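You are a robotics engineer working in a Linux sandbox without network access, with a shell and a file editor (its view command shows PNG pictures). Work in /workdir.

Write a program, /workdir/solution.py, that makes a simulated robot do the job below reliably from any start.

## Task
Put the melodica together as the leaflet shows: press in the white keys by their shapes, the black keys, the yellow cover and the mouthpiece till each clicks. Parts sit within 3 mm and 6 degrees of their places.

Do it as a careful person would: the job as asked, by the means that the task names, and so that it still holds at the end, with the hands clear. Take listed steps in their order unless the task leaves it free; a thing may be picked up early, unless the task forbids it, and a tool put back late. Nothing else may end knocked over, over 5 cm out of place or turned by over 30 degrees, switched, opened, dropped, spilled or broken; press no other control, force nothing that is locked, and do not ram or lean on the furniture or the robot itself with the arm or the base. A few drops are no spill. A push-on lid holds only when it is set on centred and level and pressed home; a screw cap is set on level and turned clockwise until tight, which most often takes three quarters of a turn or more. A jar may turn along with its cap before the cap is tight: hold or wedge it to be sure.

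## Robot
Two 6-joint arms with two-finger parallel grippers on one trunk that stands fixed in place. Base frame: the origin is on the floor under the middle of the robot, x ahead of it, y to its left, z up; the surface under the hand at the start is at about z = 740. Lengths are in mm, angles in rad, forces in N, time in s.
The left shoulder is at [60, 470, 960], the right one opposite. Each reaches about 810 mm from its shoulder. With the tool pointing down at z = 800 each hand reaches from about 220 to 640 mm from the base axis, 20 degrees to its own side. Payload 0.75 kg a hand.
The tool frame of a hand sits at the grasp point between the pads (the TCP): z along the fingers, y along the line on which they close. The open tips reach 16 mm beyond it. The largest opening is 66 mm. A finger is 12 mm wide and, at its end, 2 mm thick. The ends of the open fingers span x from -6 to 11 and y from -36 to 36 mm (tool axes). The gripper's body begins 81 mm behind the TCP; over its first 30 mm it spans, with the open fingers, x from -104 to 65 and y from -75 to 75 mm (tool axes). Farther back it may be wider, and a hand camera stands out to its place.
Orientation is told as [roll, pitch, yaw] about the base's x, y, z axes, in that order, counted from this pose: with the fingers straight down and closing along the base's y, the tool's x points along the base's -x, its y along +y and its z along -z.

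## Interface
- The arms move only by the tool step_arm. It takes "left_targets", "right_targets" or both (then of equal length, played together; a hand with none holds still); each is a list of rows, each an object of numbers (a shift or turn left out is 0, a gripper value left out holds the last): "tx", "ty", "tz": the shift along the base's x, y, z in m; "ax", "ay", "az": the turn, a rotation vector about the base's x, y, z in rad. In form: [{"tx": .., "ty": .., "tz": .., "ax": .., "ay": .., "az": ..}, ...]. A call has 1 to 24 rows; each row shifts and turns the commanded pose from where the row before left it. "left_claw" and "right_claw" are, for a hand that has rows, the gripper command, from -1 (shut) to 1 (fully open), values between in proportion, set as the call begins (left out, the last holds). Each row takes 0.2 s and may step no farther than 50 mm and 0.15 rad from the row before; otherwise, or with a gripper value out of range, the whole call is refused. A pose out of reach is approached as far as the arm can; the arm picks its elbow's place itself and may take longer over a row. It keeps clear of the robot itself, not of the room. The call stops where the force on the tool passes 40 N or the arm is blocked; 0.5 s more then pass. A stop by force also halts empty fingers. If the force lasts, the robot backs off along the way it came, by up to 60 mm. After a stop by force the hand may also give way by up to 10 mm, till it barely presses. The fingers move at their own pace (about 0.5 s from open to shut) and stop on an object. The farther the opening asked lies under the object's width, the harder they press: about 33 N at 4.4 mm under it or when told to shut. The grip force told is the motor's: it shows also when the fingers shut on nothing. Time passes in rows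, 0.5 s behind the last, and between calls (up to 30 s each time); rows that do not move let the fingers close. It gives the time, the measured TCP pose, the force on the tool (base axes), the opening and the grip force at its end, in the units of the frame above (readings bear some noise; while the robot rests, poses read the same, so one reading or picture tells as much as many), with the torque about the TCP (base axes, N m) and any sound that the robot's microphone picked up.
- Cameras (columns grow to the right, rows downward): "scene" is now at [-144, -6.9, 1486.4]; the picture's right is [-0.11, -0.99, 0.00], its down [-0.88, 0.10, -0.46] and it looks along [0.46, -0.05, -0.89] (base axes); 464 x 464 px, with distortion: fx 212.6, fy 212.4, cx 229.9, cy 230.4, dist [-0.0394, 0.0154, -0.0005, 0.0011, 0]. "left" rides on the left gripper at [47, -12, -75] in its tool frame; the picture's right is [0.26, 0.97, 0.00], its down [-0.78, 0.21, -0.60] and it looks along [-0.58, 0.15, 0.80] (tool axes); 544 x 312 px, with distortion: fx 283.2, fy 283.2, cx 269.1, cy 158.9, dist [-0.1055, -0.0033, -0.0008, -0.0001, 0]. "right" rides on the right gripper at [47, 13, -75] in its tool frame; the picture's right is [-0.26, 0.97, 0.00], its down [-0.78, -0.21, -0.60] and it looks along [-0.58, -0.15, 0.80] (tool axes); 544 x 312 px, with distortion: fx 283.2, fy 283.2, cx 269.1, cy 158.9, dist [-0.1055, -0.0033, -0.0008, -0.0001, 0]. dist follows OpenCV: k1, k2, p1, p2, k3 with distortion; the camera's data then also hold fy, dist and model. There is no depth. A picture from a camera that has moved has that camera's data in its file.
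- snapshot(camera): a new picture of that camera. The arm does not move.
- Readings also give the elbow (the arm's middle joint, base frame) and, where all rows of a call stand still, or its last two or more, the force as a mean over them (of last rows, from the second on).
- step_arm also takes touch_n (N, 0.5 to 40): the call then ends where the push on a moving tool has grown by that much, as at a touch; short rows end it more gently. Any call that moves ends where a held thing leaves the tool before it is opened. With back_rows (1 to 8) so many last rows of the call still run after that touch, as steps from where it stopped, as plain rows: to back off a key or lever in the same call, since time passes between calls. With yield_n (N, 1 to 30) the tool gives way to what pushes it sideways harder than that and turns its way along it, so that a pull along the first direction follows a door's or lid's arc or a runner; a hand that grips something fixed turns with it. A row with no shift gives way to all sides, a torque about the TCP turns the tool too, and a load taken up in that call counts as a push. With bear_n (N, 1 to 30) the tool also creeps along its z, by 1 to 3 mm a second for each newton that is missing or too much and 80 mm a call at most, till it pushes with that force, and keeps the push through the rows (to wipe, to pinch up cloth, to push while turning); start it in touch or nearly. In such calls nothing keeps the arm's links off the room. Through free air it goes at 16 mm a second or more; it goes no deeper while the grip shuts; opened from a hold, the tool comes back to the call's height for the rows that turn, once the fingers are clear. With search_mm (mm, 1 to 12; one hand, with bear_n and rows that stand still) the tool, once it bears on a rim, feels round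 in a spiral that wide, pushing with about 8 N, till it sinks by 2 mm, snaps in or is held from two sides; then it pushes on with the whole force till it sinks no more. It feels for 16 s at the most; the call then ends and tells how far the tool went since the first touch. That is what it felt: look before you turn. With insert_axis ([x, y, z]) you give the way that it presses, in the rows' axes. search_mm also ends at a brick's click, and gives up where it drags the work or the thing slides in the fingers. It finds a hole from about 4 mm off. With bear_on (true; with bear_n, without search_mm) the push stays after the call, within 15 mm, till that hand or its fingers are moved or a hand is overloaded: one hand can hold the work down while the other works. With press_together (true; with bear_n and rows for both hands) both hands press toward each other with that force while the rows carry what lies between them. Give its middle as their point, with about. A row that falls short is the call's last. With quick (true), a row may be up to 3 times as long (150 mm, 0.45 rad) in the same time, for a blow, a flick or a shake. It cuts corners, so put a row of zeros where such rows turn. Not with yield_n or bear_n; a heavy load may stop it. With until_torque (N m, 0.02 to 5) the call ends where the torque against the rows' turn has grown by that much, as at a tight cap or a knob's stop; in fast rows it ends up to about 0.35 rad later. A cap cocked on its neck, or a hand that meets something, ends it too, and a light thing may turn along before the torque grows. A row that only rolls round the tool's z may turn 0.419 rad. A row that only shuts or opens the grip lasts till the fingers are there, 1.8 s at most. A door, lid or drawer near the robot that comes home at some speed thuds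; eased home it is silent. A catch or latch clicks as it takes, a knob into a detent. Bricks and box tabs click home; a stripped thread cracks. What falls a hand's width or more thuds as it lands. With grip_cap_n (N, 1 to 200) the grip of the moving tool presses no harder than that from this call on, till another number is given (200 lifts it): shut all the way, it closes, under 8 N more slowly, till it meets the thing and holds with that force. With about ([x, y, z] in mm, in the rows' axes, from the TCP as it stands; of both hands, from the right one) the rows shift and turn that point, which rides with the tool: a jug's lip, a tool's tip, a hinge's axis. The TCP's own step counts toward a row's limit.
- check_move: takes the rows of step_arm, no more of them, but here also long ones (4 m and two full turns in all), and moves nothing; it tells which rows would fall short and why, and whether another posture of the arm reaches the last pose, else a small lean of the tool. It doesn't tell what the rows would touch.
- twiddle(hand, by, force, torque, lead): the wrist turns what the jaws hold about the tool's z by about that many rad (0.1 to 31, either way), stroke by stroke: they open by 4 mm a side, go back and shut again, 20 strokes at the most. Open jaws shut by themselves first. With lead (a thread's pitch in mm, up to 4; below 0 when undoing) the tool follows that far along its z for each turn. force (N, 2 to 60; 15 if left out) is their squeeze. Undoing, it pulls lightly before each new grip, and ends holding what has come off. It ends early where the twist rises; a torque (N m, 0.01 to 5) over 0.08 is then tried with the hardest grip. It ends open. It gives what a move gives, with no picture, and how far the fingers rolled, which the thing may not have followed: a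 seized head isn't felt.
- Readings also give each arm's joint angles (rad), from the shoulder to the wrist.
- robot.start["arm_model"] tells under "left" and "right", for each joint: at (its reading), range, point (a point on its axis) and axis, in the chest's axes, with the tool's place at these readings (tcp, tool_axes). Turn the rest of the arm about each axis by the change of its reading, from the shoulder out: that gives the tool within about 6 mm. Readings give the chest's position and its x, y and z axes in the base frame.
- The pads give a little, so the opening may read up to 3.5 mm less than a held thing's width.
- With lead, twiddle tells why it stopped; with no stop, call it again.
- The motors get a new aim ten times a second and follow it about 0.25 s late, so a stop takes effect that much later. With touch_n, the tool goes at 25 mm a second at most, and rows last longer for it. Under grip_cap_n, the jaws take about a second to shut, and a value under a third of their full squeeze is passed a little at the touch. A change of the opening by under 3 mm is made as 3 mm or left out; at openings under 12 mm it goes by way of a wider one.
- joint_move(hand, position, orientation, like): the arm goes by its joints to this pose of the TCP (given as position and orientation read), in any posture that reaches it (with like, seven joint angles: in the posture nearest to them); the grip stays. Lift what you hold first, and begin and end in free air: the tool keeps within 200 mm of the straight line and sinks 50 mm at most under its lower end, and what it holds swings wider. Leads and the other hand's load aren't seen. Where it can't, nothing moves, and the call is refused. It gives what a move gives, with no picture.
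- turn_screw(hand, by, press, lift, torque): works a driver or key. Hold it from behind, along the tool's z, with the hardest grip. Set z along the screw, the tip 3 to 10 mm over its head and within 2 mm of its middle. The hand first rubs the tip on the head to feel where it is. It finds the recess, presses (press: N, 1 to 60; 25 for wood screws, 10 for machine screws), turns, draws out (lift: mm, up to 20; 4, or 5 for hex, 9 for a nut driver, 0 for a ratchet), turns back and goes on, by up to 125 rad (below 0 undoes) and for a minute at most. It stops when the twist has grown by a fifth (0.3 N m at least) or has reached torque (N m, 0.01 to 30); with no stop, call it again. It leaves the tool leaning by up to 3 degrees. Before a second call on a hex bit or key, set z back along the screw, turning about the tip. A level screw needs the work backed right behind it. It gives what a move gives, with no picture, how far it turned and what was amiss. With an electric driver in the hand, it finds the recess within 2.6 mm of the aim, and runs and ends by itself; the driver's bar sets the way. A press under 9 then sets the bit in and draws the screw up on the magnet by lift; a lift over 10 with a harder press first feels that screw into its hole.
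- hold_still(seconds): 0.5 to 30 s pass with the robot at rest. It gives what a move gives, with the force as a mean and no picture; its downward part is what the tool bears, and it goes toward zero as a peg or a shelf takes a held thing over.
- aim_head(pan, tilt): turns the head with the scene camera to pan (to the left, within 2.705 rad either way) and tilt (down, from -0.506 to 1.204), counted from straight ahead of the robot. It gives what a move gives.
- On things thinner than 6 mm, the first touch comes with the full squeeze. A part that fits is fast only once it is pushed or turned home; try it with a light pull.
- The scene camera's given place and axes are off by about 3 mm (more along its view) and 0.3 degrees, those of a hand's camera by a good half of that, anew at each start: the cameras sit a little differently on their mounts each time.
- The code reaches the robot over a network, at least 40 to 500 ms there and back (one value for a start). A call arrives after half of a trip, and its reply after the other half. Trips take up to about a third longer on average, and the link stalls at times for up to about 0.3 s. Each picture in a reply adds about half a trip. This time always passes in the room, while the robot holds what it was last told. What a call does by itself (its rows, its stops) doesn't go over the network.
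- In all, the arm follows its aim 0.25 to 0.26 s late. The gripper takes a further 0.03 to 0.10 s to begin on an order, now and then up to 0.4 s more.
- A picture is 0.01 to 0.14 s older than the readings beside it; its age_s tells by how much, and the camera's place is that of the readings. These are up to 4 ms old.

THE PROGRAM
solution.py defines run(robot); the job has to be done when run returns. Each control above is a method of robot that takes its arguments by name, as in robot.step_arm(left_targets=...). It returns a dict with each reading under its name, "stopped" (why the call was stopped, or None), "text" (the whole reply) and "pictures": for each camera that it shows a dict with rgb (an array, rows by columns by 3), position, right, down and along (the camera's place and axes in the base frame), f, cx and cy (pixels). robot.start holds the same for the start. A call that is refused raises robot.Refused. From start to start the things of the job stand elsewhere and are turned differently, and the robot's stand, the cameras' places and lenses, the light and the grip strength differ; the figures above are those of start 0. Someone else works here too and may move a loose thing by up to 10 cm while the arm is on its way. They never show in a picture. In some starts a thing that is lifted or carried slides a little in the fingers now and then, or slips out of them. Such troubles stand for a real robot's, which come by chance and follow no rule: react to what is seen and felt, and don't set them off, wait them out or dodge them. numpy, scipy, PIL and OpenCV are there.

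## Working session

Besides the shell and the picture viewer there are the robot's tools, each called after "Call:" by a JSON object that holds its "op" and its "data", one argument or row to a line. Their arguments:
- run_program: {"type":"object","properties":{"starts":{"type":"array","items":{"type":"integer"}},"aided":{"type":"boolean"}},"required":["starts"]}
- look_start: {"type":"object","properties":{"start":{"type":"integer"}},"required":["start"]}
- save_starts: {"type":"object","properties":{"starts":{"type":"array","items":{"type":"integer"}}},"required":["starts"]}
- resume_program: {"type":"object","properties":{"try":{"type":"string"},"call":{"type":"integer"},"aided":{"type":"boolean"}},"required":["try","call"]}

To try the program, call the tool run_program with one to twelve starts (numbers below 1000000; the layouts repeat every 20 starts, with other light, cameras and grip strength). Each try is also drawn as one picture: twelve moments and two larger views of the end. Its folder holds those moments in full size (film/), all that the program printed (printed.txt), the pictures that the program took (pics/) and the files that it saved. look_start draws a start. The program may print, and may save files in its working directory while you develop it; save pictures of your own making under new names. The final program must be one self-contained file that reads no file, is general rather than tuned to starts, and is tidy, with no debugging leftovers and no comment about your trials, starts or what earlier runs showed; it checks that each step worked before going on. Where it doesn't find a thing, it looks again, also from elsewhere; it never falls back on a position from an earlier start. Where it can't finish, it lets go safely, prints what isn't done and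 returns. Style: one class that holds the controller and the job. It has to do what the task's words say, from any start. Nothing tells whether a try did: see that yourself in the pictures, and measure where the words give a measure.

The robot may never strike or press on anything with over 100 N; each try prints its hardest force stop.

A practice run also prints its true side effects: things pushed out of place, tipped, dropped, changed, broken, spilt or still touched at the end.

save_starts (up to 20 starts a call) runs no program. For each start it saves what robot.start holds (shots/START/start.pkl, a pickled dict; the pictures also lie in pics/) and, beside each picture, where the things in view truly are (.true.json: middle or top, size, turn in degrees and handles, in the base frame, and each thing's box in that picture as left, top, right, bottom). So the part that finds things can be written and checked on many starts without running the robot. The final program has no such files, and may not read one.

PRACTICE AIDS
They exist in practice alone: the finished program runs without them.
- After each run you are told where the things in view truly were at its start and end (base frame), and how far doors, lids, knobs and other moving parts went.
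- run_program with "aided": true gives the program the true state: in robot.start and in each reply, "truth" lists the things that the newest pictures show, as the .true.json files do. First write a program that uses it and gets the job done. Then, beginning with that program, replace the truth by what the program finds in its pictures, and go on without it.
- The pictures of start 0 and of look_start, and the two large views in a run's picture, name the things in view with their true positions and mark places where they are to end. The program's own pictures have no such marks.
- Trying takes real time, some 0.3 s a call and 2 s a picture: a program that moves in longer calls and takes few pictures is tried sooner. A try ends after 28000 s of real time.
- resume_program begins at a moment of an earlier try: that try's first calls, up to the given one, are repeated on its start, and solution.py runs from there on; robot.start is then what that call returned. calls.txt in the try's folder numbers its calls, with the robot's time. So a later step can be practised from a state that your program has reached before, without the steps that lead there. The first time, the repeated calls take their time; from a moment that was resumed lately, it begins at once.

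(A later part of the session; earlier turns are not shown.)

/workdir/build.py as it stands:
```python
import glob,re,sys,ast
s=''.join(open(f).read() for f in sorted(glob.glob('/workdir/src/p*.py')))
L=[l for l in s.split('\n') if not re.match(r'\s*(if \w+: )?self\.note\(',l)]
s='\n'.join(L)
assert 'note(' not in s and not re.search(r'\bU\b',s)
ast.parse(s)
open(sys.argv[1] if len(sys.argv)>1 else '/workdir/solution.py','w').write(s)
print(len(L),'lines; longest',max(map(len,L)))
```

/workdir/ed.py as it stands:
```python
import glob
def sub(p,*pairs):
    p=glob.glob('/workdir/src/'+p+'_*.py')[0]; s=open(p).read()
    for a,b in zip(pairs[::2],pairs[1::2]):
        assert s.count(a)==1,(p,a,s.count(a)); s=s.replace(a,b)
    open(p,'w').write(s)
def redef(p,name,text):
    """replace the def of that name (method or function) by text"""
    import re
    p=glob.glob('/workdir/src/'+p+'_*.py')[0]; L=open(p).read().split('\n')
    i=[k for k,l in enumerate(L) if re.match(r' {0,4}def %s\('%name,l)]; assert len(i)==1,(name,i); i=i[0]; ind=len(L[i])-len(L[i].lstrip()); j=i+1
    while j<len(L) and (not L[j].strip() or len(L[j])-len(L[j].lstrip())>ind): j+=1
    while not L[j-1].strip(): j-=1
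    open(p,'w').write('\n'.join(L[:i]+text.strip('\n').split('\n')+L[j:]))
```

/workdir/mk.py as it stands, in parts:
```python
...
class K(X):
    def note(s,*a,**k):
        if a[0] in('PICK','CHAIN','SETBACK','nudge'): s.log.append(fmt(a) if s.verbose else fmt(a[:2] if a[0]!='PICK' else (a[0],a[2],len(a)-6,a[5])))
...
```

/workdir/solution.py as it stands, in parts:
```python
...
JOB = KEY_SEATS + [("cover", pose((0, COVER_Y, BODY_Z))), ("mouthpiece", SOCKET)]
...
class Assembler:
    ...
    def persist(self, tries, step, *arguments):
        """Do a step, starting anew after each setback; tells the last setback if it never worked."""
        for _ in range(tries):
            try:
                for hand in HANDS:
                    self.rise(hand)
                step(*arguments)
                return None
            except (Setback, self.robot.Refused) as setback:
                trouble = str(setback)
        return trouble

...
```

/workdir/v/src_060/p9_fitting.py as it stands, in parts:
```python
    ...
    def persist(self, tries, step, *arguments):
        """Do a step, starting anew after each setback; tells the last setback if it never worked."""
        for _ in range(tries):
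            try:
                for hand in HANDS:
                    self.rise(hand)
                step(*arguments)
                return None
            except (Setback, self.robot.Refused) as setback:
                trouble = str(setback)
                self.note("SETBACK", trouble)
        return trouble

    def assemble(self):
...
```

View /workdir/v/b.png

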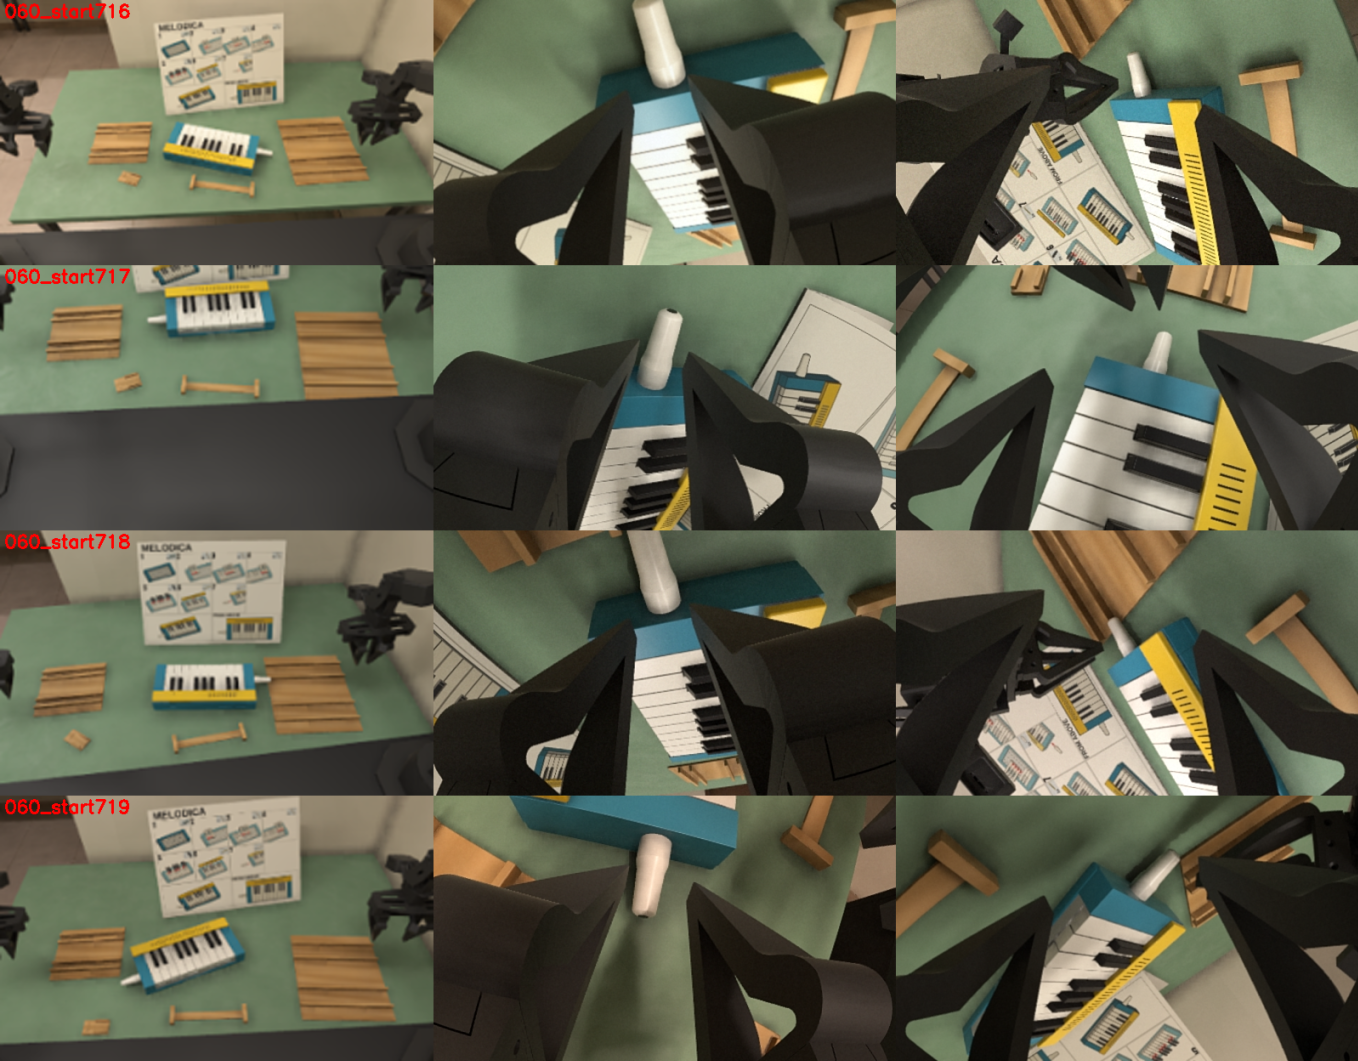

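View /workdir/v/a.png

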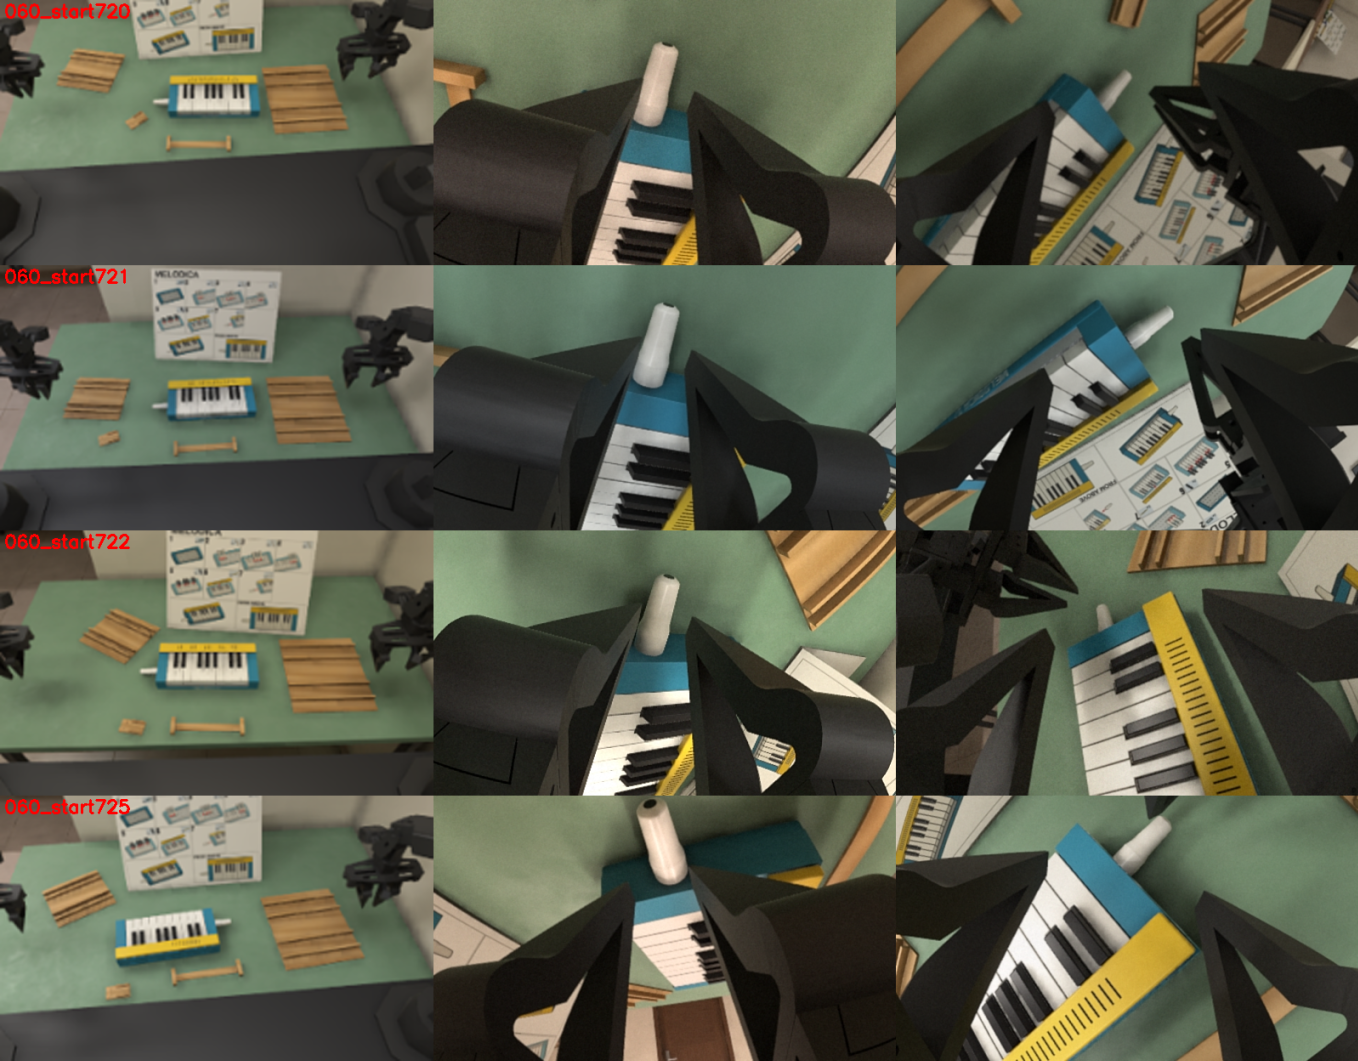

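```bash
cd /workdir && grep -n "def send" -A42 src/p5_controller.py; grep -ho 'Setback("[^"]*"' src/*.py | sort -u | cut -c10-; sed -n 1,30p src/p1_geometry.py
```

```text
139:    def send(self, commands, **options):
140-        """Take the hands' commanded poses through these poses, one a row."""
141-        rows = {}
142-        for hand, poses in commands.items():
143-            steps = [step_between(a, b) for a, b in zip([self.arms[hand].command, *poses], poses)]
144-            rows[hand + "_targets"] = [
145-                dict(zip(("tx", "ty", "tz", "ax", "ay", "az"), map(float, step / [1e3, 1e3, 1e3, 1, 1, 1])))
146-                for step in steps]
147-        self.reading = self.robot.step_arm(**rows, **options)
148-        self.clicks += any(line.startswith("heard") and ("snap" in line or "click" in line)
149-                           for line in self.reading["text"].splitlines())
150-        for hand, poses in commands.items():
151-            self.arms[hand].command, self.arms[hand].q = poses[-1], backward(hand, self.read_tool(hand))
152-        upset = HANDS if self.reading["stopped"] else commands if "short by" in self.reading["text"] else ()
153-        for hand in upset:
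154-            self.forget_command(hand)
155-        if upset: self.note("UPSET", self.reading["stopped"])
156-        for hand, arm in self.arms.items():
157-            if arm.held and self.opening(hand) < 2.5:
158-                arm.held = None
159-                self.doubts.append(self.tool(hand)[:3, 3])
160-                raise Setback("the part slipped out of the fingers")
161-        return not upset
162-
163-    def forget_command(self, hand):
164-        """The robot may have moved the commanded pose by itself: start again from the reading."""
165-        arm = self.arms[hand]
166-        arm.way = np.zeros(6)
167-        arm.command = self.command_for(hand, arm.q, arm.way)
168-        arm.drive_cover[:6, :6] += np.diag((3 * DRIVE_SPREAD[:6]) ** 2)
169-
170-    def command_for(self, hand, q, way):
171-        """The commanded pose that brings joints, moving this way, to rest at q."""
172-        return forward(hand, q + drive_terms(q, way) @ self.arms[hand].drive[6:])[0]
173-
174-    def learn_drive(self, hand, way, travel, doubt):
175-        """Kalman update of sag and friction from the joints that have just slid to rest."""
176-        arm = self.arms[hand]
177-        keep = np.r_[np.ones(24), [np.exp(-travel / 0.3)] * 6]
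178-        arm.drive *= keep
179-        arm.drive_cover = arm.drive_cover * np.outer(keep, keep) + np.diag(DRIVE_SPREAD ** 2 * (1.0002 - keep ** 2))
180-        slid = np.abs(way) > 0.99
181-        rows = np.hstack([np.linalg.inv(jacobian(hand, arm.q)), drive_terms(arm.q, way)])[slid]
a rack is in the way"
no %s can be held properly"
no %s is within reach"
the %s camera cannot get at the seat"
the %s camera cannot get there"
the %s hand does not reach there"
the %s hand was stopped on its way"
the %s hand was stopped"
the body is not where it was"
the body was not found"
the body was not made out"
the body's far end is out of reach"
the body's holes were not made out"
the fingers missed the part"
the hands cannot meet"
the key has another shape"
the mouthpiece is out of reach"
the part could not be set from that hold"
the part did not find its seat"
the part did not go home"
the part did not stay in its seat"
the part has missed its seat"
the part has shifted in the fingers"
the part is fast in the body"
the part is not where it was"
the part slipped out of the fingers"
the part was not made out in the fingers"
the pictures of the body do not agree"
the seat is out of reach"
the table was not found"
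there is no room to put the part down"
there is no way for the %s hand"
"""Assemble the melodica with two arms, guided by model fits in the camera pictures.

Lengths are in mm and angles in rad; a pose is a 4 x 4 matrix. The body's frame
has x from the mouthpiece end along the keyboard, y toward the back wall and z
up from the table. Each part's frame lies parallel to it once the part is home.
"""
import collections
import contextlib
import functools
import itertools
from types import SimpleNamespace as Record

import cv2
import numpy as np
from scipy.linalg import block_diag
from scipy.sparse.csgraph import connected_components, dijkstra
from scipy.spatial import ConvexHull, cKDTree
from scipy.spatial.transform import Rotation

cv2.setNumThreads(1)
norm = np.linalg.norm
DEG = np.pi / 180
UP = np.array([0.0, 0.0, 1.0])
HANDS = ("left", "right")
OTHER = {"left": "right", "right": "left"}
SIDE = {"left": 1.0, "right": -1.0}


class Setback(Exception):
    """A step did not work and has to be tried anew."""
```

```bash
cd /workdir && cp solution.py v/solution_060.py && cat > e_.py <<'EOF'
from ed import *
sub('p9','''                self.note("SETBACK", trouble)
''','''                self.note("SETBACK", trouble)
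                print("Part %d, at %.0f s: %s." % (min(len(self.seated) + 1, len(JOB)), self.reading["time_s"], trouble))
''','"""Do a step, starting anew after each setback; tells the last setback if it never worked."""','"""Do a step, reporting each setback and starting anew; tells the last setback if it never worked."""')
EOF
PYTHONPATH=. python e_.py && python build.py && rm -rf v/src_061 && cp -r src v/src_061; df -h /workdir | tail -1
```

```text
2782 lines; longest 130
/dev/vda        252G   23G   59G  28% /
```

Call:
{"op": "run_program", "data": {
  "starts": [803,804,806,807,808,809,810,811,802,815,800,805]
}}

```text
start 803: the program ran to its end; ended at 1804 s after 1095 calls; force stops 0; side effects: none; picture: runs/061_start803/film.png
truly, at the start (base frame, mm): melodica body middle [453.0, -18.0, 758.0], turned -90.0 degrees; white melodica key middle [319.0, -360.0, 758.0], turned -92.0 degrees; white melodica key middle [324.0, -225.0, 758.0], turned -92.0 degrees; white melodica key middle [460.0, -320.0, 758.0], turned -92.0 degrees; white melodica key middle [318.0, -405.0, 758.0], turned -92.0 degrees; white melodica key middle [322.0, -270.0, 758.0], turned -92.0 degrees; white melodica key middle [459.0, -365.0, 758.0], turned -92.0 degrees; white melodica key middle [464.0, -230.0, 758.0], turned -92.0 degrees; white melodica key middle [321.0, -315.0, 758.0], turned -92.0 degrees; white melodica key middle [403.0, -495.0, 750.0], turned 95.0 degrees; white melodica key middle [462.0, -275.0, 758.0], turned -92.0 degrees; black melodica key middle [443.0, 423.0, 750.0], turned -175.0 degrees; black melodica key middle [398.0, 357.0, 763.0], turned -92.0 degrees; black melodica key middle [396.0, 312.0, 763.0], turned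 -92.0 degrees; black melodica key middle [437.0, 190.0, 745.0], turned 65.0 degrees; black melodica key middle [527.0, 420.0, 750.0], turned 87.0 degrees
truly, at the end (base frame, mm): melodica body middle [438.0, -19.0, 758.0], turned -89.0 degrees; white melodica key middle [431.0, -73.0, 766.0], turned -89.0 degrees; white melodica key middle [430.0, -30.0, 766.0], turned -89.0 degrees; white melodica key middle [432.0, -116.0, 766.0], turned -89.0 degrees; white melodica key middle [429.0, 77.0, 765.0], turned -89.0 degrees; white melodica key middle [429.0, 56.0, 766.0], turned -89.0 degrees; white melodica key middle [431.0, -95.0, 766.0], turned -89.0 degrees; white melodica key middle [430.0, 34.0, 766.0], turned -89.0 degrees; white melodica key middle [430.0, 13.0, 766.0], turned -89.0 degrees; white melodica key middle [430.0, -9.0, 766.0], turned -89.0 degrees; white melodica key middle [431.0, -52.0, 766.0], turned -89.0 degrees; black melodica key middle [453.0, -19.0, 770.0], turned -89.0 degrees; black melodica key middle [452.0, 45.0, 770.0], turned -89.0 degrees; black melodica key middle [455.0, -105.0, 770.0], turned -89.0 degrees; black melodica key middle [454.0, 2.0, 770.0], turned -89.0 degrees; black melodica key middle [454.0, -41.0, 770.0], turned -89.0 degrees
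Part 17, at 1404 s: no black key is within reach.
All parts are in place.

start 804: the program ran to its end; ended at 1721 s after 1122 calls; force stops 0; side effects: none; picture: runs/061_start804/film.png
truly, at the start (base frame, mm): melodica body middle [404.0, -94.0, 758.0], turned 81.0 degrees; white melodica key middle [295.0, -464.0, 758.0], turned -91.0 degrees; white melodica key middle [297.0, -329.0, 758.0], turned -91.0 degrees; white melodica key middle [435.0, -421.0, 758.0], turned -91.0 degrees; white melodica key middle [294.0, -509.0, 758.0], turned -91.0 degrees; white melodica key middle [296.0, -374.0, 758.0], turned -91.0 degrees; white melodica key middle [435.0, -466.0, 758.0], turned -91.0 degrees; white melodica key middle [437.0, -331.0, 758.0], turned -91.0 degrees; white melodica key middle [296.0, -419.0, 758.0], turned -91.0 degrees; white melodica key middle [464.0, -528.0, 758.0], turned 99.0 degrees; white melodica key middle [436.0, -376.0, 758.0], turned -91.0 degrees; black melodica key middle [307.0, 283.0, 745.0], turned 33.0 degrees; black melodica key middle [417.0, 281.0, 763.0], turned -98.0 degrees; black melodica key middle [369.0, 237.0, 747.0], turned -180.0 degrees; black melodica key middle [435.0, 108.0, 745.0], turned 69.0 degrees; black melodica key middle [448.0, 341.0, 750.0], turned 179.0 degrees
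truly, at the end (base frame, mm): melodica body middle [399.0, -94.0, 758.0], turned 80.0 degrees; white melodica key middle [400.0, -127.0, 765.0], turned 80.0 degrees; white melodica key middle [408.0, -85.0, 766.0], turned 80.0 degrees; white melodica key middle [423.0, 0.0, 766.0], turned 80.0 degrees; white melodica key middle [416.0, -42.0, 765.0], turned 80.0 degrees; white melodica key middle [420.0, -21.0, 766.0], turned 80.0 degrees; white melodica key middle [404.0, -106.0, 766.0], turned 80.0 degrees; white melodica key middle [396.0, -148.0, 765.0], turned 80.0 degrees; white melodica key middle [389.0, -190.0, 765.0], turned 80.0 degrees; white melodica key middle [392.0, -169.0, 766.0], turned 80.0 degrees; white melodica key middle [412.0, -63.0, 766.0], turned 80.0 degrees; black melodica key middle [372.0, -154.0, 770.0], turned 80.0 degrees; black melodica key middle [383.0, -91.0, 770.0], turned 80.0 degrees; black melodica key middle [387.0, -70.0, 770.0], turned 80.0 degrees; black melodica key middle [379.0, -112.0, 770.0], turned 80.0 degrees; black melodica key middle [399.0, -6.0, 770.0], turned 80.0 degrees
Part 13, at 1003 s: the part is not where it was.
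All parts are in place.

start 806: the program ran to its end; ended at 1504 s after 1202 calls; force stops 0; side effects: none; picture: runs/061_start806/film.png
truly, at the start (base frame, mm): melodica body middle [460.0, -31.0, 758.0], turned 89.0 degrees; white melodica key middle [360.0, -415.0, 758.0], turned -89.0 degrees; white melodica key middle [289.0, -234.0, 750.0], turned 128.0 degrees; white melodica key middle [499.0, -367.0, 758.0], turned -89.0 degrees; white melodica key middle [317.0, -524.0, 750.0], turned -94.0 degrees; white melodica key middle [358.0, -325.0, 758.0], turned -89.0 degrees; white melodica key middle [500.0, -412.0, 758.0], turned -89.0 degrees; white melodica key middle [473.0, -210.0, 750.0], turned -71.0 degrees; white melodica key middle [359.0, -370.0, 758.0], turned -89.0 degrees; white melodica key middle [636.0, -477.0, 750.0], turned -53.0 degrees; white melodica key middle [498.0, -322.0, 758.0], turned -89.0 degrees; black melodica key middle [422.0, 341.0, 746.0], turned 86.0 degrees; black melodica key middle [436.0, 262.0, 763.0], turned -96.0 degrees; black melodica key middle [431.0, 218.0, 763.0], turned -96.0 degrees; black melodica key middle [382.0, 171.0, 749.0], turned 174.0 degrees; black melodica key middle [637.0, 388.0, 745.0], turned 55.0 degrees
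truly, at the end (base frame, mm): melodica body middle [461.0, -42.0, 758.0], turned 87.0 degrees; white melodica key middle [466.0, -74.0, 766.0], turned 87.0 degrees; white melodica key middle [468.0, -31.0, 766.0], turned 87.0 degrees; white melodica key middle [465.0, -96.0, 765.0], turned 87.0 degrees; white melodica key middle [471.0, 12.0, 766.0], turned 87.0 degrees; white melodica key middle [463.0, -117.0, 766.0], turned 87.0 degrees; white melodica key middle [467.0, -53.0, 766.0], turned 87.0 degrees; white melodica key middle [470.0, -10.0, 766.0], turned 87.0 degrees; white melodica key middle [462.0, -139.0, 765.0], turned 87.0 degrees; white melodica key middle [472.0, 33.0, 765.0], turned 87.0 degrees; white melodica key middle [473.0, 55.0, 766.0], turned 87.0 degrees; black melodica key middle [449.0, 24.0, 770.0], turned 87.0 degrees; black melodica key middle [443.0, -62.0, 770.0], turned 87.0 degrees; black melodica key middle [440.0, -127.0, 770.0], turned 87.0 degrees; black melodica key middle [446.0, -19.0, 770.0], turned 87.0 degrees; black melodica key middle [445.0, -41.0, 770.0], turned 87.0 degrees
All parts are in place.

start 807: the program ran to its end; ended at 1568 s after 1147 calls; force stops 0; side effects: none; picture: runs/061_start807/film.png
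truly, at the start (base frame, mm): melodica body middle [503.0, -32.0, 758.0], turned -92.0 degrees; white melodica key middle [422.0, -462.0, 758.0], turned -94.0 degrees; white melodica key middle [429.0, -313.0, 758.0], turned 91.0 degrees; white melodica key middle [565.0, -428.0, 758.0], turned -94.0 degrees; white melodica key middle [419.0, -507.0, 758.0], turned -94.0 degrees; white melodica key middle [428.0, -373.0, 758.0], turned -94.0 degrees; white melodica key middle [561.0, -472.0, 758.0], turned -94.0 degrees; white melodica key middle [571.0, -338.0, 758.0], turned -94.0 degrees; white melodica key middle [425.0, -418.0, 758.0], turned -94.0 degrees; white melodica key middle [469.0, -587.0, 750.0], turned 70.0 degrees; white melodica key middle [568.0, -383.0, 758.0], turned -94.0 degrees; black melodica key middle [389.0, 338.0, 745.0], turned 83.0 degrees; black melodica key middle [505.0, 254.0, 748.0], turned 179.0 degrees; black melodica key middle [562.0, 209.0, 763.0], turned -91.0 degrees; black melodica key middle [561.0, 164.0, 763.0], turned -91.0 degrees; black melodica key middle [545.0, 407.0, 745.0], turned -75.0 degrees
truly, at the end (base frame, mm): melodica body middle [492.0, -28.0, 758.0], turned -91.0 degrees; white melodica key middle [485.0, 4.0, 766.0], turned -91.0 degrees; white melodica key middle [485.0, -17.0, 766.0], turned -91.0 degrees; white melodica key middle [484.0, -125.0, 765.0], turned -91.0 degrees; white melodica key middle [485.0, 69.0, 766.0], turned -91.0 degrees; white melodica key middle [485.0, 47.0, 765.0], turned -91.0 degrees; white melodica key middle [484.0, -103.0, 766.0], turned -91.0 degrees; white melodica key middle [485.0, 26.0, 765.0], turned -91.0 degrees; white melodica key middle [484.0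, -82.0, 766.0], turned -91.0 degrees; white melodica key middle [484.0, -39.0, 766.0], turned -91.0 degrees; white melodica key middle [484.0, -60.0, 766.0], turned -91.0 degrees; black melodica key middle [507.0, -50.0, 770.0], turned -91.0 degrees; black melodica key middle [508.0, -7.0, 770.0], turned -91.0 degrees; black melodica key middle [508.0, 36.0, 770.0], turned -91.0 degrees; black melodica key middle [508.0, 58.0, 770.0], turned -91.0 degrees; black melodica key middle [508.0, -28.0, 770.0], turned -91.0 degrees
All parts are in place.

start 808: the program ran to its end; ended at 1721 s after 1142 calls; force stops 0; side effects: none; picture: runs/061_start808/film.png
truly, at the start (base frame, mm): melodica body middle [453.0, -18.0, 758.0], turned -90.0 degrees; white melodica key middle [311.0, -391.0, 758.0], turned -84.0 degrees; white melodica key middle [297.0, -257.0, 758.0], turned -84.0 degrees; white melodica key middle [472.0, -327.0, 759.0], turned 101.0 degrees; white melodica key middle [399.0, -547.0, 750.0], turned 92.0 degrees; white melodica key middle [302.0, -302.0, 758.0], turned -84.0 degrees; white melodica key middle [451.0, -377.0, 758.0], turned -84.0 degrees; white melodica key middle [437.0, -243.0, 758.0], turned -84.0 degrees; white melodica key middle [288.0, -357.0, 758.0], turned -85.0 degrees; white melodica key middle [592.0, -461.0, 750.0], turned -157.0 degrees; white melodica key middle [441.0, -288.0, 758.0], turned -84.0 degrees; black melodica key middle [396.0, 466.0, 745.0], turned 126.0 degrees; black melodica key middle [364.0, 355.0, 745.0], turned -36.0 degrees; black melodica key middle [435.0, 295.0, 763.0], turned -90.0 degrees; black melodica key middle [460.0, 219.0, 747.0], turned -90.0 degrees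; black melodica key middle [646.0, 447.0, 745.0], turned -128.0 degrees
truly, at the end (base frame, mm): melodica body middle [443.0, -18.0, 758.0], turned -90.0 degrees; white melodica key middle [435.0, -72.0, 765.0], turned -90.0 degrees; white melodica key middle [435.0, -93.0, 766.0], turned -90.0 degrees; white melodica key middle [435.0, -50.0, 766.0], turned -90.0 degrees; white melodica key middle [436.0, 14.0, 766.0], turned -90.0 degrees; white melodica key middle [436.0, 57.0, 766.0], turned -90.0 degrees; white melodica key middle [435.0, -29.0, 766.0], turned -90.0 degrees; white melodica key middle [436.0, 36.0, 766.0], turned -90.0 degrees; white melodica key middle [436.0, 79.0, 766.0], turned -90.0 degrees; white melodica key middle [436.0, -7.0, 766.0], turned -90.0 degrees; white melodica key middle [435.0, -115.0, 765.0], turned -90.0 degrees; black melodica key middle [459.0, 3.0, 770.0], turned -90.0 degrees; black melodica key middle [459.0, 46.0, 770.0], turned -90.0 degrees; black melodica key middle [458.0, -104.0, 770.0], turned -90.0 degrees; black melodica key middle [458.0, -18.0, 770.0], turned -90.0 degrees; black melodica key middle [458.0, -40.0, 771.0], turned -90.0 degrees
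All parts are in place.

start 809: the program ran to its end; ended at 1650 s after 1069 calls; force stops 0; side effects: none; picture: runs/061_start809/film.png
truly, at the start (base frame, mm): melodica body middle [453.0, -18.0, 758.0], turned -90.0 degrees; white melodica key middle [348.0, -378.0, 758.0], turned -90.0 degrees; white melodica key middle [253.0, -262.0, 750.0], turned -172.0 degrees; white melodica key middle [488.0, -333.0, 758.0], turned -90.0 degrees; white melodica key middle [372.0, -522.0, 750.0], turned 164.0 degrees; white melodica key middle [348.0, -288.0, 758.0], turned -90.0 degrees; white melodica key middle [488.0, -378.0, 758.0], turned -90.0 degrees; white melodica key middle [488.0, -243.0, 758.0], turned -90.0 degrees; white melodica key middle [348.0, -333.0, 758.0], turned -90.0 degrees; white melodica key middle [512.0, -459.0, 754.0], turned 59.0 degrees; white melodica key middle [488.0, -288.0, 758.0], turned -90.0 degrees; black melodica key middle [399.0, 420.0, 745.0], turned 142.0 degrees; black melodica key middle [457.0, 320.0, 762.0], turned 117.0 degrees; black melodica key middle [468.0, 261.0, 750.0], turned 8.0 degrees; black melodica key middle [475.0, 177.0, 745.0], turned 143.0 degrees; black melodica key middle [588.0, 437.0, 745.0], turned 108.0 degrees
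truly, at the end (base frame, mm): melodica body middle [448.0, -15.0, 758.0], turned -89.0 degrees; white melodica key middle [439.0, 82.0, 766.0], turned -89.0 degrees; white melodica key middle [441.0, -90.0, 766.0], turned -89.0 degrees; white melodica key middle [441.0, -112.0, 766.0], turned -89.0 degrees; white melodica key middle [439.0, 17.0, 766.0], turned -89.0 degrees; white melodica key middle [439.0, 60.0, 766.0], turned -89.0 degrees; white melodica key middle [440.0, -4.0, 765.0], turned -89.0 degrees; white melodica key middle [439.0, 39.0, 766.0], turned -89.0 degrees; white melodica key middle [440.0, -69.0, 765.0], turned -89.0 degrees; white melodica key middle [440.0, -26.0, 766.0], turned -89.0 degrees; white melodica key middle [440.0, -47.0, 766.0], turned -89.0 degrees; black melodica key middle [463.0, 7.0, 770.0], turned -89.0 degrees; black melodica key middle [462.0, 71.0, 770.0], turned -89.0 degrees; black melodica key middle [463.0, -36.0, 770.0], turned -89.0 degrees; black melodica key middle [462.0, 50.0, 770.0], turned -89.0 degrees; black melodica key middle [463.0, -15.0, 770.0], turned -89.0 degrees
All parts are in place.

start 810: the program ran to its end; ended at 1796 s after 1176 calls; force stops 0; side effects: none; picture: runs/061_start810/film.png
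truly, at the start (base frame, mm): melodica body middle [486.0, -42.0, 758.0], turned -105.0 degrees; white melodica key middle [337.0, -384.0, 758.0], turned -88.0 degrees; white melodica key middle [333.0, -249.0, 758.0], turned -88.0 degrees; white melodica key middle [476.0, -334.0, 758.0], turned -88.0 degrees; white melodica key middle [305.0, -544.0, 750.0], turned 111.0 degrees; white melodica key middle [335.0, -294.0, 758.0], turned -88.0 degrees; white melodica key middle [513.0, -403.0, 757.0], turned 91.0 degrees; white melodica key middle [497.0, -227.0, 758.0], turned -82.0 degrees; white melodica key middle [336.0, -339.0, 758.0], turned -88.0 degrees; white melodica key middle [550.0, -503.0, 750.0], turned -81.0 degrees; white melodica key middle [511.0, -291.0, 757.0], turned 84.0 degrees; black melodica key middle [437.0, 502.0, 745.0], turned 8.0 degrees; black melodica key middle [366.0, 299.0, 750.0], turned 9.0 degrees; black melodica key middle [387.0, 215.0, 761.0], turned 112.0 degrees; black melodica key middle [417.0, 185.0, 763.0], turned -83.0 degrees; black melodica key middle [593.0, 493.0, 745.0], turned -135.0 degrees
truly, at the end (base frame, mm): melodica body middle [475.0, -52.0, 758.0], turned -104.0 degrees; white melodica key middle [491.0, 43.0, 765.0], turned -104.0 degrees; white melodica key middle [470.0, -40.0, 765.0], turned -104.0 degrees; white melodica key middle [444.0, -144.0, 765.0], turned -104.0 degrees; white melodica key middle [475.0, -19.0, 765.0], turned -104.0 degrees; white melodica key middle [485.0, 23.0, 765.0], turned -104.0 degrees; white melodica key middle [449.0, -123.0, 766.0], turned -104.0 degrees; white melodica key middle [459.0, -82.0, 766.0], turned -104.0 degrees; white melodica key middle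 [454.0, -103.0, 765.0], turned -104.0 degrees; white melodica key middle [465.0, -61.0, 766.0], turned -104.0 degrees; white melodica key middle [480.0, 2.0, 766.0], turned -104.0 degrees; black melodica key middle [495.0, -35.0, 770.0], turned -104.0 degrees; black melodica key middle [469.0, -140.0, 770.0], turned -104.0 degrees; black melodica key middle [510.0, 28.0, 770.0], turned -104.0 degrees; black melodica key middle [506.0, 7.0, 770.0], turned -104.0 degrees; black melodica key middle [489.0, -56.0, 770.0], turned -104.0 degrees
Part 14, at 1083 s: the part is not where it was.
Part 15, at 1208 s: the fingers missed the part.
All parts are in place.

start 811: the program ran to its end; ended at 2191 s after 1395 calls; force stops 2, the hardest at 40 N; side effects: none; picture: runs/061_start811/film.png
truly, at the start (base frame, mm): melodica body middle [414.0, -108.0, 758.0], turned 90.0 degrees; white melodica key middle [348.0, -478.0, 758.0], turned -90.0 degrees; white melodica key middle [240.0, -331.0, 750.0], turned -174.0 degrees; white melodica key middle [537.0, -427.0, 756.0], turned -93.0 degrees; white melodica key middle [388.0, -620.0, 750.0], turned 130.0 degrees; white melodica key middle [348.0, -388.0, 758.0], turned -90.0 degrees; white melodica key middle [488.0, -478.0, 758.0], turned -90.0 degrees; white melodica key middle [422.0, -290.0, 750.0], turned -91.0 degrees; white melodica key middle [348.0, -433.0, 758.0], turned -90.0 degrees; white melodica key middle [488.0, -523.0, 758.0], turned -90.0 degrees; white melodica key middle [488.0, -388.0, 758.0], turned -90.0 degrees; black melodica key middle [387.0, 328.0, 748.0], turned 178.0 degrees; black melodica key middle [314.0, 242.0, 745.0], turned 98.0 degrees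; black melodica key middle [433.0, 204.0, 763.0], turned -92.0 degrees; black melodica key middle [407.0, 147.0, 761.0], turned 104.0 degrees; black melodica key middle [525.0, 364.0, 745.0], turned -51.0 degrees
truly, at the end (base frame, mm): melodica body middle [425.0, -118.0, 758.0], turned 90.0 degrees; white melodica key middle [433.0, -65.0, 766.0], turned 90.0 degrees; white melodica key middle [433.0, -43.0, 766.0], turned 90.0 degrees; white melodica key middle [432.0, -86.0, 765.0], turned 90.0 degrees; white melodica key middle [431.0, -215.0, 765.0], turned 90.0 degrees; white melodica key middle [432.0, -108.0, 766.0], turned 90.0 degrees; white melodica key middle [432.0, -129.0, 765.0], turned 90.0 degrees; white melodica key middle [433.0, -22.0, 766.0], turned 90.0 degrees; white melodica key middle [432.0, -151.0, 765.0], turned 90.0 degrees; white melodica key middle [431.0, -194.0, 766.0], turned 90.0 degrees; white melodica key middle [432.0, -172.0, 765.0], turned 90.0 degrees; black melodica key middle [410.0, -118.0, 770.0], turned 90.0 degrees; black melodica key middle [409.0, -140.0, 770.0], turned 90.0 degrees; black melodica key middle [410.0, -54.0, 770.0], turned 90.0 degrees; black melodica key middle [408.0, -204.0, 770.0], turned 90.0 degrees; black melodica key middle [409.0, -183.0, 770.0], turned 90.0 degrees
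Part 10, at 785 s: no white key is within reach.
Part 11, at 1073 s: the part is not where it was.
Part 12, at 1335 s: the part did not find its seat.
All parts are in place.

start 802: the program ran to its end; ended at 1502 s after 1074 calls; force stops 1, the hardest at 40 N; side effects: none; picture: runs/061_start802/film.png
truly, at the start (base frame, mm): melodica body middle [503.0, -18.0, 758.0], turned -90.0 degrees; white melodica key middle [398.0, -378.0, 758.0], turned -90.0 degrees; white melodica key middle [398.0, -243.0, 758.0], turned -90.0 degrees; white melodica key middle [538.0, -333.0, 758.0], turned -90.0 degrees; white melodica key middle [394.0, -439.0, 758.0], turned -74.0 degrees; white melodica key middle [398.0, -288.0, 758.0], turned -90.0 degrees; white melodica key middle [538.0, -378.0, 758.0], turned -90.0 degrees; white melodica key middle [519.0, -200.0, 750.0], turned 92.0 degrees; white melodica key middle [398.0, -333.0, 758.0], turned -90.0 degrees; white melodica key middle [615.0, -485.0, 750.0], turned 81.0 degrees; white melodica key middle [538.0, -288.0, 758.0], turned -90.0 degrees; black melodica key middle [595.0, 381.0, 748.0], turned 147.0 degrees; black melodica key middle [390.0, 335.0, 745.0], turned -175.0 degrees; black melodica key middle [582.0, 265.0, 763.0], turned -123.0 degrees; black melodica key middle [525.0, 242.0, 750.0], turned -48.0 degrees; black melodica key middle [461.0, 416.0, 745.0], turned -58.0 degrees
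truly, at the end (base frame, mm): melodica body middle [495.0, -15.0, 758.0], turned -89.0 degrees; white melodica key middle [486.0, 82.0, 766.0], turned -90.0 degrees; white melodica key middle [487.0, -4.0, 766.0], turned -89.0 degrees; white melodica key middle [488.0, -112.0, 766.0], turned -89.0 degrees; white melodica key middle [487.0, -69.0, 765.0], turned -90.0 degrees; white melodica key middle [486.0, 60.0, 766.0], turned -89.0 degrees; white melodica key middle [487.0, -26.0, 766.0], turned -89.0 degrees; white melodica key middle [487.0, 39.0, 766.0], turned -89.0 degrees; white melodica key middle [487.0, 17.0, 766.0], turned -90.0 degrees; white melodica key middle [488.0, -90.0, 766.0], turned -89.0 degrees; white melodica key middle [487.0, -47.0, 766.0], turned -89.0 degrees; black melodica key middle [510.0, -36.0, 770.0], turned -89.0 degrees; black melodica key middle [510.0, -15.0, 770.0], turned -89.0 degrees; black melodica key middle [509.0, 71.0, 770.0], turned -89.0 degrees; black melodica key middle [510.0, -79.0, 770.0], turned -89.0 degrees; black melodica key middle [510.0, 7.0, 770.0], turned -89.0 degrees
Part 3, at 372 s: the part is not where it was.
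All parts are in place.

start 815: the program ran to its end; ended at 3142 s after 2048 calls; force stops 0; side effects: none; picture: runs/061_start815/film.png
truly, at the start (base frame, mm): melodica body middle [414.0, 70.0, 758.0], turned -96.0 degrees; white melodica key middle [331.0, -352.0, 758.0], turned -91.0 degrees; white melodica key middle [346.0, -178.0, 750.0], turned -100.0 degrees; white melodica key middle [472.0, -310.0, 758.0], turned -91.0 degrees; white melodica key middle [329.0, -397.0, 758.0], turned -91.0 degrees; white melodica key middle [333.0, -262.0, 758.0], turned -91.0 degrees; white melodica key middle [470.0, -355.0, 758.0], turned -91.0 degrees; white melodica key middle [474.0, -221.0, 758.0], turned -91.0 degrees; white melodica key middle [332.0, -307.0, 758.0], turned -91.0 degrees; white melodica key middle [476.0, -481.0, 750.0], turned -85.0 degrees; white melodica key middle [473.0, -266.0, 758.0], turned -91.0 degrees; black melodica key middle [199.0, 276.0, 745.0], turned -19.0 degrees; black melodica key middle [385.0, 339.0, 763.0], turned -90.0 degrees; black melodica key middle [385.0, 294.0, 763.0], turned -90.0 degrees; black melodica key middle [385.0, 249.0, 763.0], turned -90.0 degrees; black melodica key middle [504.0, 444.0, 745.0], turned -35.0 degrees
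truly, at the end (base frame, mm): melodica body middle [411.0, 71.0, 758.0], turned -96.0 degrees; white melodica key middle [406.0, 104.0, 766.0], turned -96.0 degrees; white melodica key middle [411.0, 147.0, 766.0], turned -96.0 degrees; white melodica key middle [393.0, -24.0, 766.0], turned -96.0 degrees; white melodica key middle [413.0, 168.0, 765.0], turned -96.0 degrees; white melodica key middle [395.0, -3.0, 766.0], turned -96.0 degrees; white melodica key middle [403.0, 61.0, 766.0], turned -96.0 degrees; white melodica key middle [409.0, 126.0, 766.0], turned -96.0 degrees; white melodica key middle [398.0, 19.0, 766.0], turned -96.0 degrees; white melodica key middle [404.0, 83.0, 766.0], turned -96.0 degrees; white melodica key middle [401.0, 40.0, 766.0], turned -96.0 degrees; black melodica key middle [159.0, 281.0, 745.0], turned -102.0 degrees; black melodica key middle [419.0, 5.0, 770.0], turned -96.0 degrees; black melodica key middle [424.0, 48.0, 771.0], turned -96.0 degrees; black melodica key middle [433.0, 134.0, 770.0], turned -96.0 degrees; black melodica key middle [426.0, 70.0, 770.0], turned -96.0 degrees
Part 15, at 1157 s: the fingers missed the part.
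Part 17, at 1543 s: no black key is within reach.
Part 17, at 1686 s: no black key is within reach.
Part 17, at 1834 s: no black key is within reach.
Part 17, at 1977 s: no black key is within reach.
Part 17, at 2113 s: no black key is within reach.
Part 17, at 2258 s: no black key is within reach.
Part 17, at 2408 s: no black key is within reach.
Part 17, at 2550 s: no black key is within reach.
Part 17, at 2698 s: no black key is within reach.
Part 17, at 2842 s: no black key is within reach.
Part 17, at 2990 s: no black key is within reach.
Part 17, at 3132 s: no black key is within reach.
Stopped: no black key is within reach. Not in place: 1 x black key, 1 x cover, 1 x mouthpiece.

start 800: the program ran to its end; ended at 1675 s after 1108 calls; force stops 0; side effects: none; picture: runs/061_start800/film.png
truly, at the start (base frame, mm): melodica body middle [430.0, -65.0, 758.0], turned -94.0 degrees; white melodica key middle [348.0, -378.0, 758.0], turned -90.0 degrees; white melodica key middle [348.0, -243.0, 758.0], turned -90.0 degrees; white melodica key middle [488.0, -333.0, 758.0], turned -90.0 degrees; white melodica key middle [373.0, -497.0, 750.0], turned 67.0 degrees; white melodica key middle [348.0, -288.0, 758.0], turned -90.0 degrees; white melodica key middle [488.0, -378.0, 758.0], turned -90.0 degrees; white melodica key middle [488.0, -243.0, 758.0], turned -90.0 degrees; white melodica key middle [348.0, -333.0, 758.0], turned -90.0 degrees; white melodica key middle [505.0, -489.0, 753.0], turned 12.0 degrees; white melodica key middle [488.0, -288.0, 758.0], turned -90.0 degrees; black melodica key middle [612.0, 443.0, 748.0], turned 76.0 degrees; black melodica key middle [567.0, 380.0, 762.0], turned -58.0 degrees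; black melodica key middle [288.0, 209.0, 745.0], turned 2.0 degrees; black melodica key middle [531.0, 143.0, 745.0], turned 113.0 degrees; black melodica key middle [703.0, 405.0, 749.0], turned 40.0 degrees
truly, at the end (base frame, mm): melodica body middle [425.0, -54.0, 758.0], turned -94.0 degrees; white melodica key middle [414.0, -108.0, 766.0], turned -94.0 degrees; white melodica key middle [422.0, 21.0, 766.0], turned -94.0 degrees; white melodica key middle [415.0, -86.0, 766.0], turned -94.0 degrees; white melodica key middle [424.0, 43.0, 766.0], turned -94.0 degrees; white melodica key middle [417.0, -65.0, 766.0], turned -94.0 degrees; white melodica key middle [418.0, -43.0, 765.0], turned -94.0 degrees; white melodica key middle [421.0, 0.0, 765.0], turned -94.0 degrees; white melodica key middle [420.0, -22.0, 765.0], turned -94.0 degrees; white melodica key middle [413.0, -129.0, 766.0], turned -94.0 degrees; white melodica key middle [411.0, -150.0, 766.0], turned -94.0 degrees; black melodica key middle [440.0, -55.0, 770.0], turned -94.0 degrees; black melodica key middle [446.0, 30.0, 770.0], turned -94.0 degrees; black melodica key middle [442.0, -34.0, 770.0], turned -94.0 degrees; black melodica key middle [439.0, -77.0, 770.0], turned -94.0 degrees; black melodica key middle [435.0, -141.0, 770.0], turned -94.0 degrees
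All parts are in place.

start 805: the program ran to its end; ended at 1503 s after 1096 calls; force stops 0; side effects: none; picture: runs/061_start805/film.png
truly, at the start (base frame, mm): melodica body middle [422.0, 69.0, 758.0], turned 96.0 degrees; white melodica key middle [352.0, -384.0, 758.0], turned -85.0 degrees; white melodica key middle [340.0, -249.0, 758.0], turned -85.0 degrees; white melodica key middle [487.0, -326.0, 758.0], turned -85.0 degrees; white melodica key middle [356.0, -429.0, 758.0], turned -85.0 degrees; white melodica key middle [243.0, -312.0, 750.0], turned 0.0 degrees; white melodica key middle [491.0, -371.0, 758.0], turned -85.0 degrees; white melodica key middle [479.0, -237.0, 758.0], turned -85.0 degrees; white melodica key middle [348.0, -339.0, 758.0], turned -85.0 degrees; white melodica key middle [335.0, -527.0, 750.0], turned 75.0 degrees; white melodica key middle [483.0, -282.0, 758.0], turned -85.0 degrees; black melodica key middle [446.0, 420.0, 745.0], turned -162.0 degrees; black melodica key middle [285.0, 335.0, 745.0], turned -40.0 degrees; black melodica key middle [562.0, 302.0, 763.0], turned -63.0 degrees; black melodica key middle [611.0, 280.0, 750.0], turned 32.0 degrees; black melodica key middle [574.0, 433.0, 750.0], turned 147.0 degrees
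truly, at the end (base frame, mm): melodica body middle [407.0, 55.0, 758.0], turned 94.0 degrees; white melodica key middle [417.0, 24.0, 766.0], turned 95.0 degrees; white melodica key middle [420.0, -19.0, 766.0], turned 94.0 degrees; white melodica key middle [419.0, 2.0, 765.0], turned 94.0 degrees; white melodica key middle [411.0, 109.0, 765.0], turned 95.0 degrees; white melodica key middle [409.0, 131.0, 766.0], turned 94.0 degrees; white melodica key middle [416.0, 45.0, 766.0], turned 94.0 degrees; white melodica key middle [412.0, 88.0, 766.0], turned 94.0 degrees; white melodica key middle [422.0, -41.0, 765.0], turned 95.0 degrees; white melodica key middle [414.0, 67.0, 766.0], turned 94.0 degrees; white melodica key middle [407.0, 152.0, 766.0], turned 94.0 degrees; black melodica key middle [392.0, 54.0, 770.0], turned 94.0 degrees; black melodica key middle [386.0, 118.0, 770.0], turned 94.0 degrees; black melodica key middle [399.0, -32.0, 770.0], turned 94.0 degrees; black melodica key middle [385.0, 140.0, 770.0], turned 94.0 degrees; black melodica key middle [390.0, 75.0, 770.0], turned 94.0 degrees
All parts are in place.
```

```bash
cd /workdir && cat pc.py; grep -n "^TRUNK" -B1 -A4 src/*.py; ls runs/061_start815/pics | wc -l; cat runs/061_start815/pics/*_left.json | head -c 600; grep -n "def blank_view" -A32 src/p5_controller.py; grep -n "def viewpoints" -A32 src/p5_controller.py
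```

```text
# pc.py RUN call...  -> v/a.png raw pictures of these snapshot calls
import sys,glob,os
from sheet import sheet
run='runs/'+sys.argv[1]
snaps=[int(l.split()[0]) for l in open(run+'/calls.txt') if 'snapshot' in l]
pics=sorted([f for f in glob.glob(run+'/pics/*.png') if not os.path.basename(f).startswith('000_')],key=lambda f:int(os.path.basename(f).split('_')[0]))
print(len(snaps),len(pics))
m=dict(zip(snaps,pics)); ns=[max(k for k in m if k<=int(a)) for a in sys.argv[2:]]
sheet([m[n] for n in ns],'v/a.png',int(os.environ.get('C',3)),float(os.environ.get('SC',1)),[str(n) for n in ns])
src/p2_models.py-62-FOREARM_SOLID = solid(np.vstack([ring((0, 0, z), 2, FOREARM_RADIUS, 8) for z in (-40, FOREARM)]))
src/p2_models.py:63:TRUNK = [box((-300, 177), (-610, 610), (772, 834))] + [
src/p2_models.py-64-    solid(np.vstack([ring((*SHOULDER[hand][:2], z), 2, 85, 8) for z in (830, 1010)])) for hand in HANDS]
src/p2_models.py-65-
src/p2_models.py-66-
src/p2_models.py-67-# ---------------------------------------------------------------- the melodica
1666
{"position": [217.0, 106.9, 1158.4], "right": [-0.2544, 0.9671, 0.012], "down": [0.7796, 0.1977, 0.5944], "along": [0.5724, 0.1605, -0.8041], "f": 283.2, "cx": 269.1, "cy": 158.9, "fy": 283.2, "dist": [-0.1055, -0.0033, -0.0008, -0.0001, 0], "model": "radial", "age_s": 0.034}{"position": [404.5, 160.6, 1016.4], "right": [-0.0504, -0.948, 0.3141], "down": [-0.9898, 0.0893, 0.1106], "along": [-0.1329, -0.3054, -0.943], "f": 283.2, "cx": 269.1, "cy": 158.9, "fy": 283.2, "dist": [-0.1055, -0.0033, -0.0008, -0.0001, 0], "model": "radial", "age_s": 0.04}{"position": [259.7, 165.4, 1019.5], "right": 126:    def blank_view(self, hand):
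127-        """A view without a picture, to try out what a hand's camera would see past its open fingers."""
128-        arm = self.arms[hand]
129-        return view_of({"rgb": np.zeros(arm.size)}, 1, arm.lens, arm.mount, finger_solids(FULL_OPENING))
130-
131-    def overview(self, picture=None):
132-        """A picture from the scene camera, with the robot masked."""
133-        picture = picture or self.robot.snapshot(camera="scene")["pictures"]["scene"]
134-        return view_of(picture, balance([picture["rgb"]]), lens_of(picture), camera_pose(picture),
135-                       TRUNK + self.leaflet_solids + self.arm_obstacles("left") + self.arm_obstacles("right"))
136-
137-    # ------------------------------------------------------------ driving
138-
139-    def send(self, commands, **options):
140-        """Take the hands' commanded poses through these poses, one a row."""
141-        rows = {}
142-        for hand, poses in commands.items():
143-            steps = [step_between(a, b) for a, b in zip([self.arms[hand].command, *poses], poses)]
144-            rows[hand + "_targets"] = [
145-                dict(zip(("tx", "ty", "tz", "ax", "ay", "az"), map(float, step / [1e3, 1e3, 1e3, 1, 1, 1])))
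146-                for step in steps]
147-        self.reading = self.robot.step_arm(**rows, **options)
148-        self.clicks += any(line.startswith("heard") and ("snap" in line or "click" in line)
149-                           for line in self.reading["text"].splitlines())
150-        for hand, poses in commands.items():
151-            self.arms[hand].command, self.arms[hand].q = poses[-1], backward(hand, self.read_tool(hand))
152-        upset = HANDS if self.reading["stopped"] else commands if "short by" in self.reading["text"] else ()
153-        for hand in upset:
154-            self.forget_command(hand)
155-        if upset: self.note("UPSET", self.reading["stopped"])
156-        for hand, arm in self.arms.items():
157-            if arm.held and self.opening(hand) < 2.5:
158-                arm.held = None
378:    def viewpoints(self, hand, targets, distances, lean, most=250, solids=()):
379-        """Free tool poses whose camera looks down on one of the targets, leaning by up to lean."""
380-        count = 12 * most
381-        cameras = self.downward(count, lean)
382-        cameras[:, :3, 3] = (self.dice.choice(np.reshape(targets, (-1, 3)), count)
383-                             - cameras[:, :3, :3] @ [0, -0.2, 1] * self.dice.uniform(*distances, (count, 1)))
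384-        tools = cameras @ inverse(self.arms[hand].mount)
385-        q = self.joints_for(hand, tools)
386-        tools = tools[(joint_room(q) > 0.1) & (q[:, 2] > TRUSTED_ELBOW)][:most]
387-        solids = [*self.fixtures, *self.clutter(), *solids]
388-        return tools[self.arm_room(hand, self.joints_for(hand, tools), solids) > 22]
389-
390-    def tour(self, hand, tools):
391-        """Pictures from those of the tool poses that can be reached, the nearest one first."""
392-        views, tools = [], list(tools)
393-        while tools:
394-            efforts = effort_between(self.joints_for(hand, np.array(tools)), self.arms[hand].q)
395-            with contextlib.suppress(Setback):
396-                self.travel(hand, tools.pop(efforts.argmin()))
397-                views.append(self.look(hand))
398-        if not views:
399-            raise Setback("the %s camera cannot get there" % hand)
400-        return views
401-
402-    # ------------------------------------------------------------ calibration
403-
404-    def fit_mount(self, hand, views):
405-        """Where the camera sits on the hand, from the outline of its own fingers."""
406-        arm = self.arms[hand]
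407-        views = [Record(rgb=view.rgb, lens=arm.lens, pose=np.eye(4), clear=np.full_like(view.clear, 255),
408-                        fingers=shape_of(finger_blades(view.opening), 2.5, DARK)) for view in views]
409-        steps = (0, -3, 3, -6, 6)
410-        fits = [fit_fingers(views, inverse(arm.told_mount), shift) for shift in corners_of(steps, steps, [0])]
```

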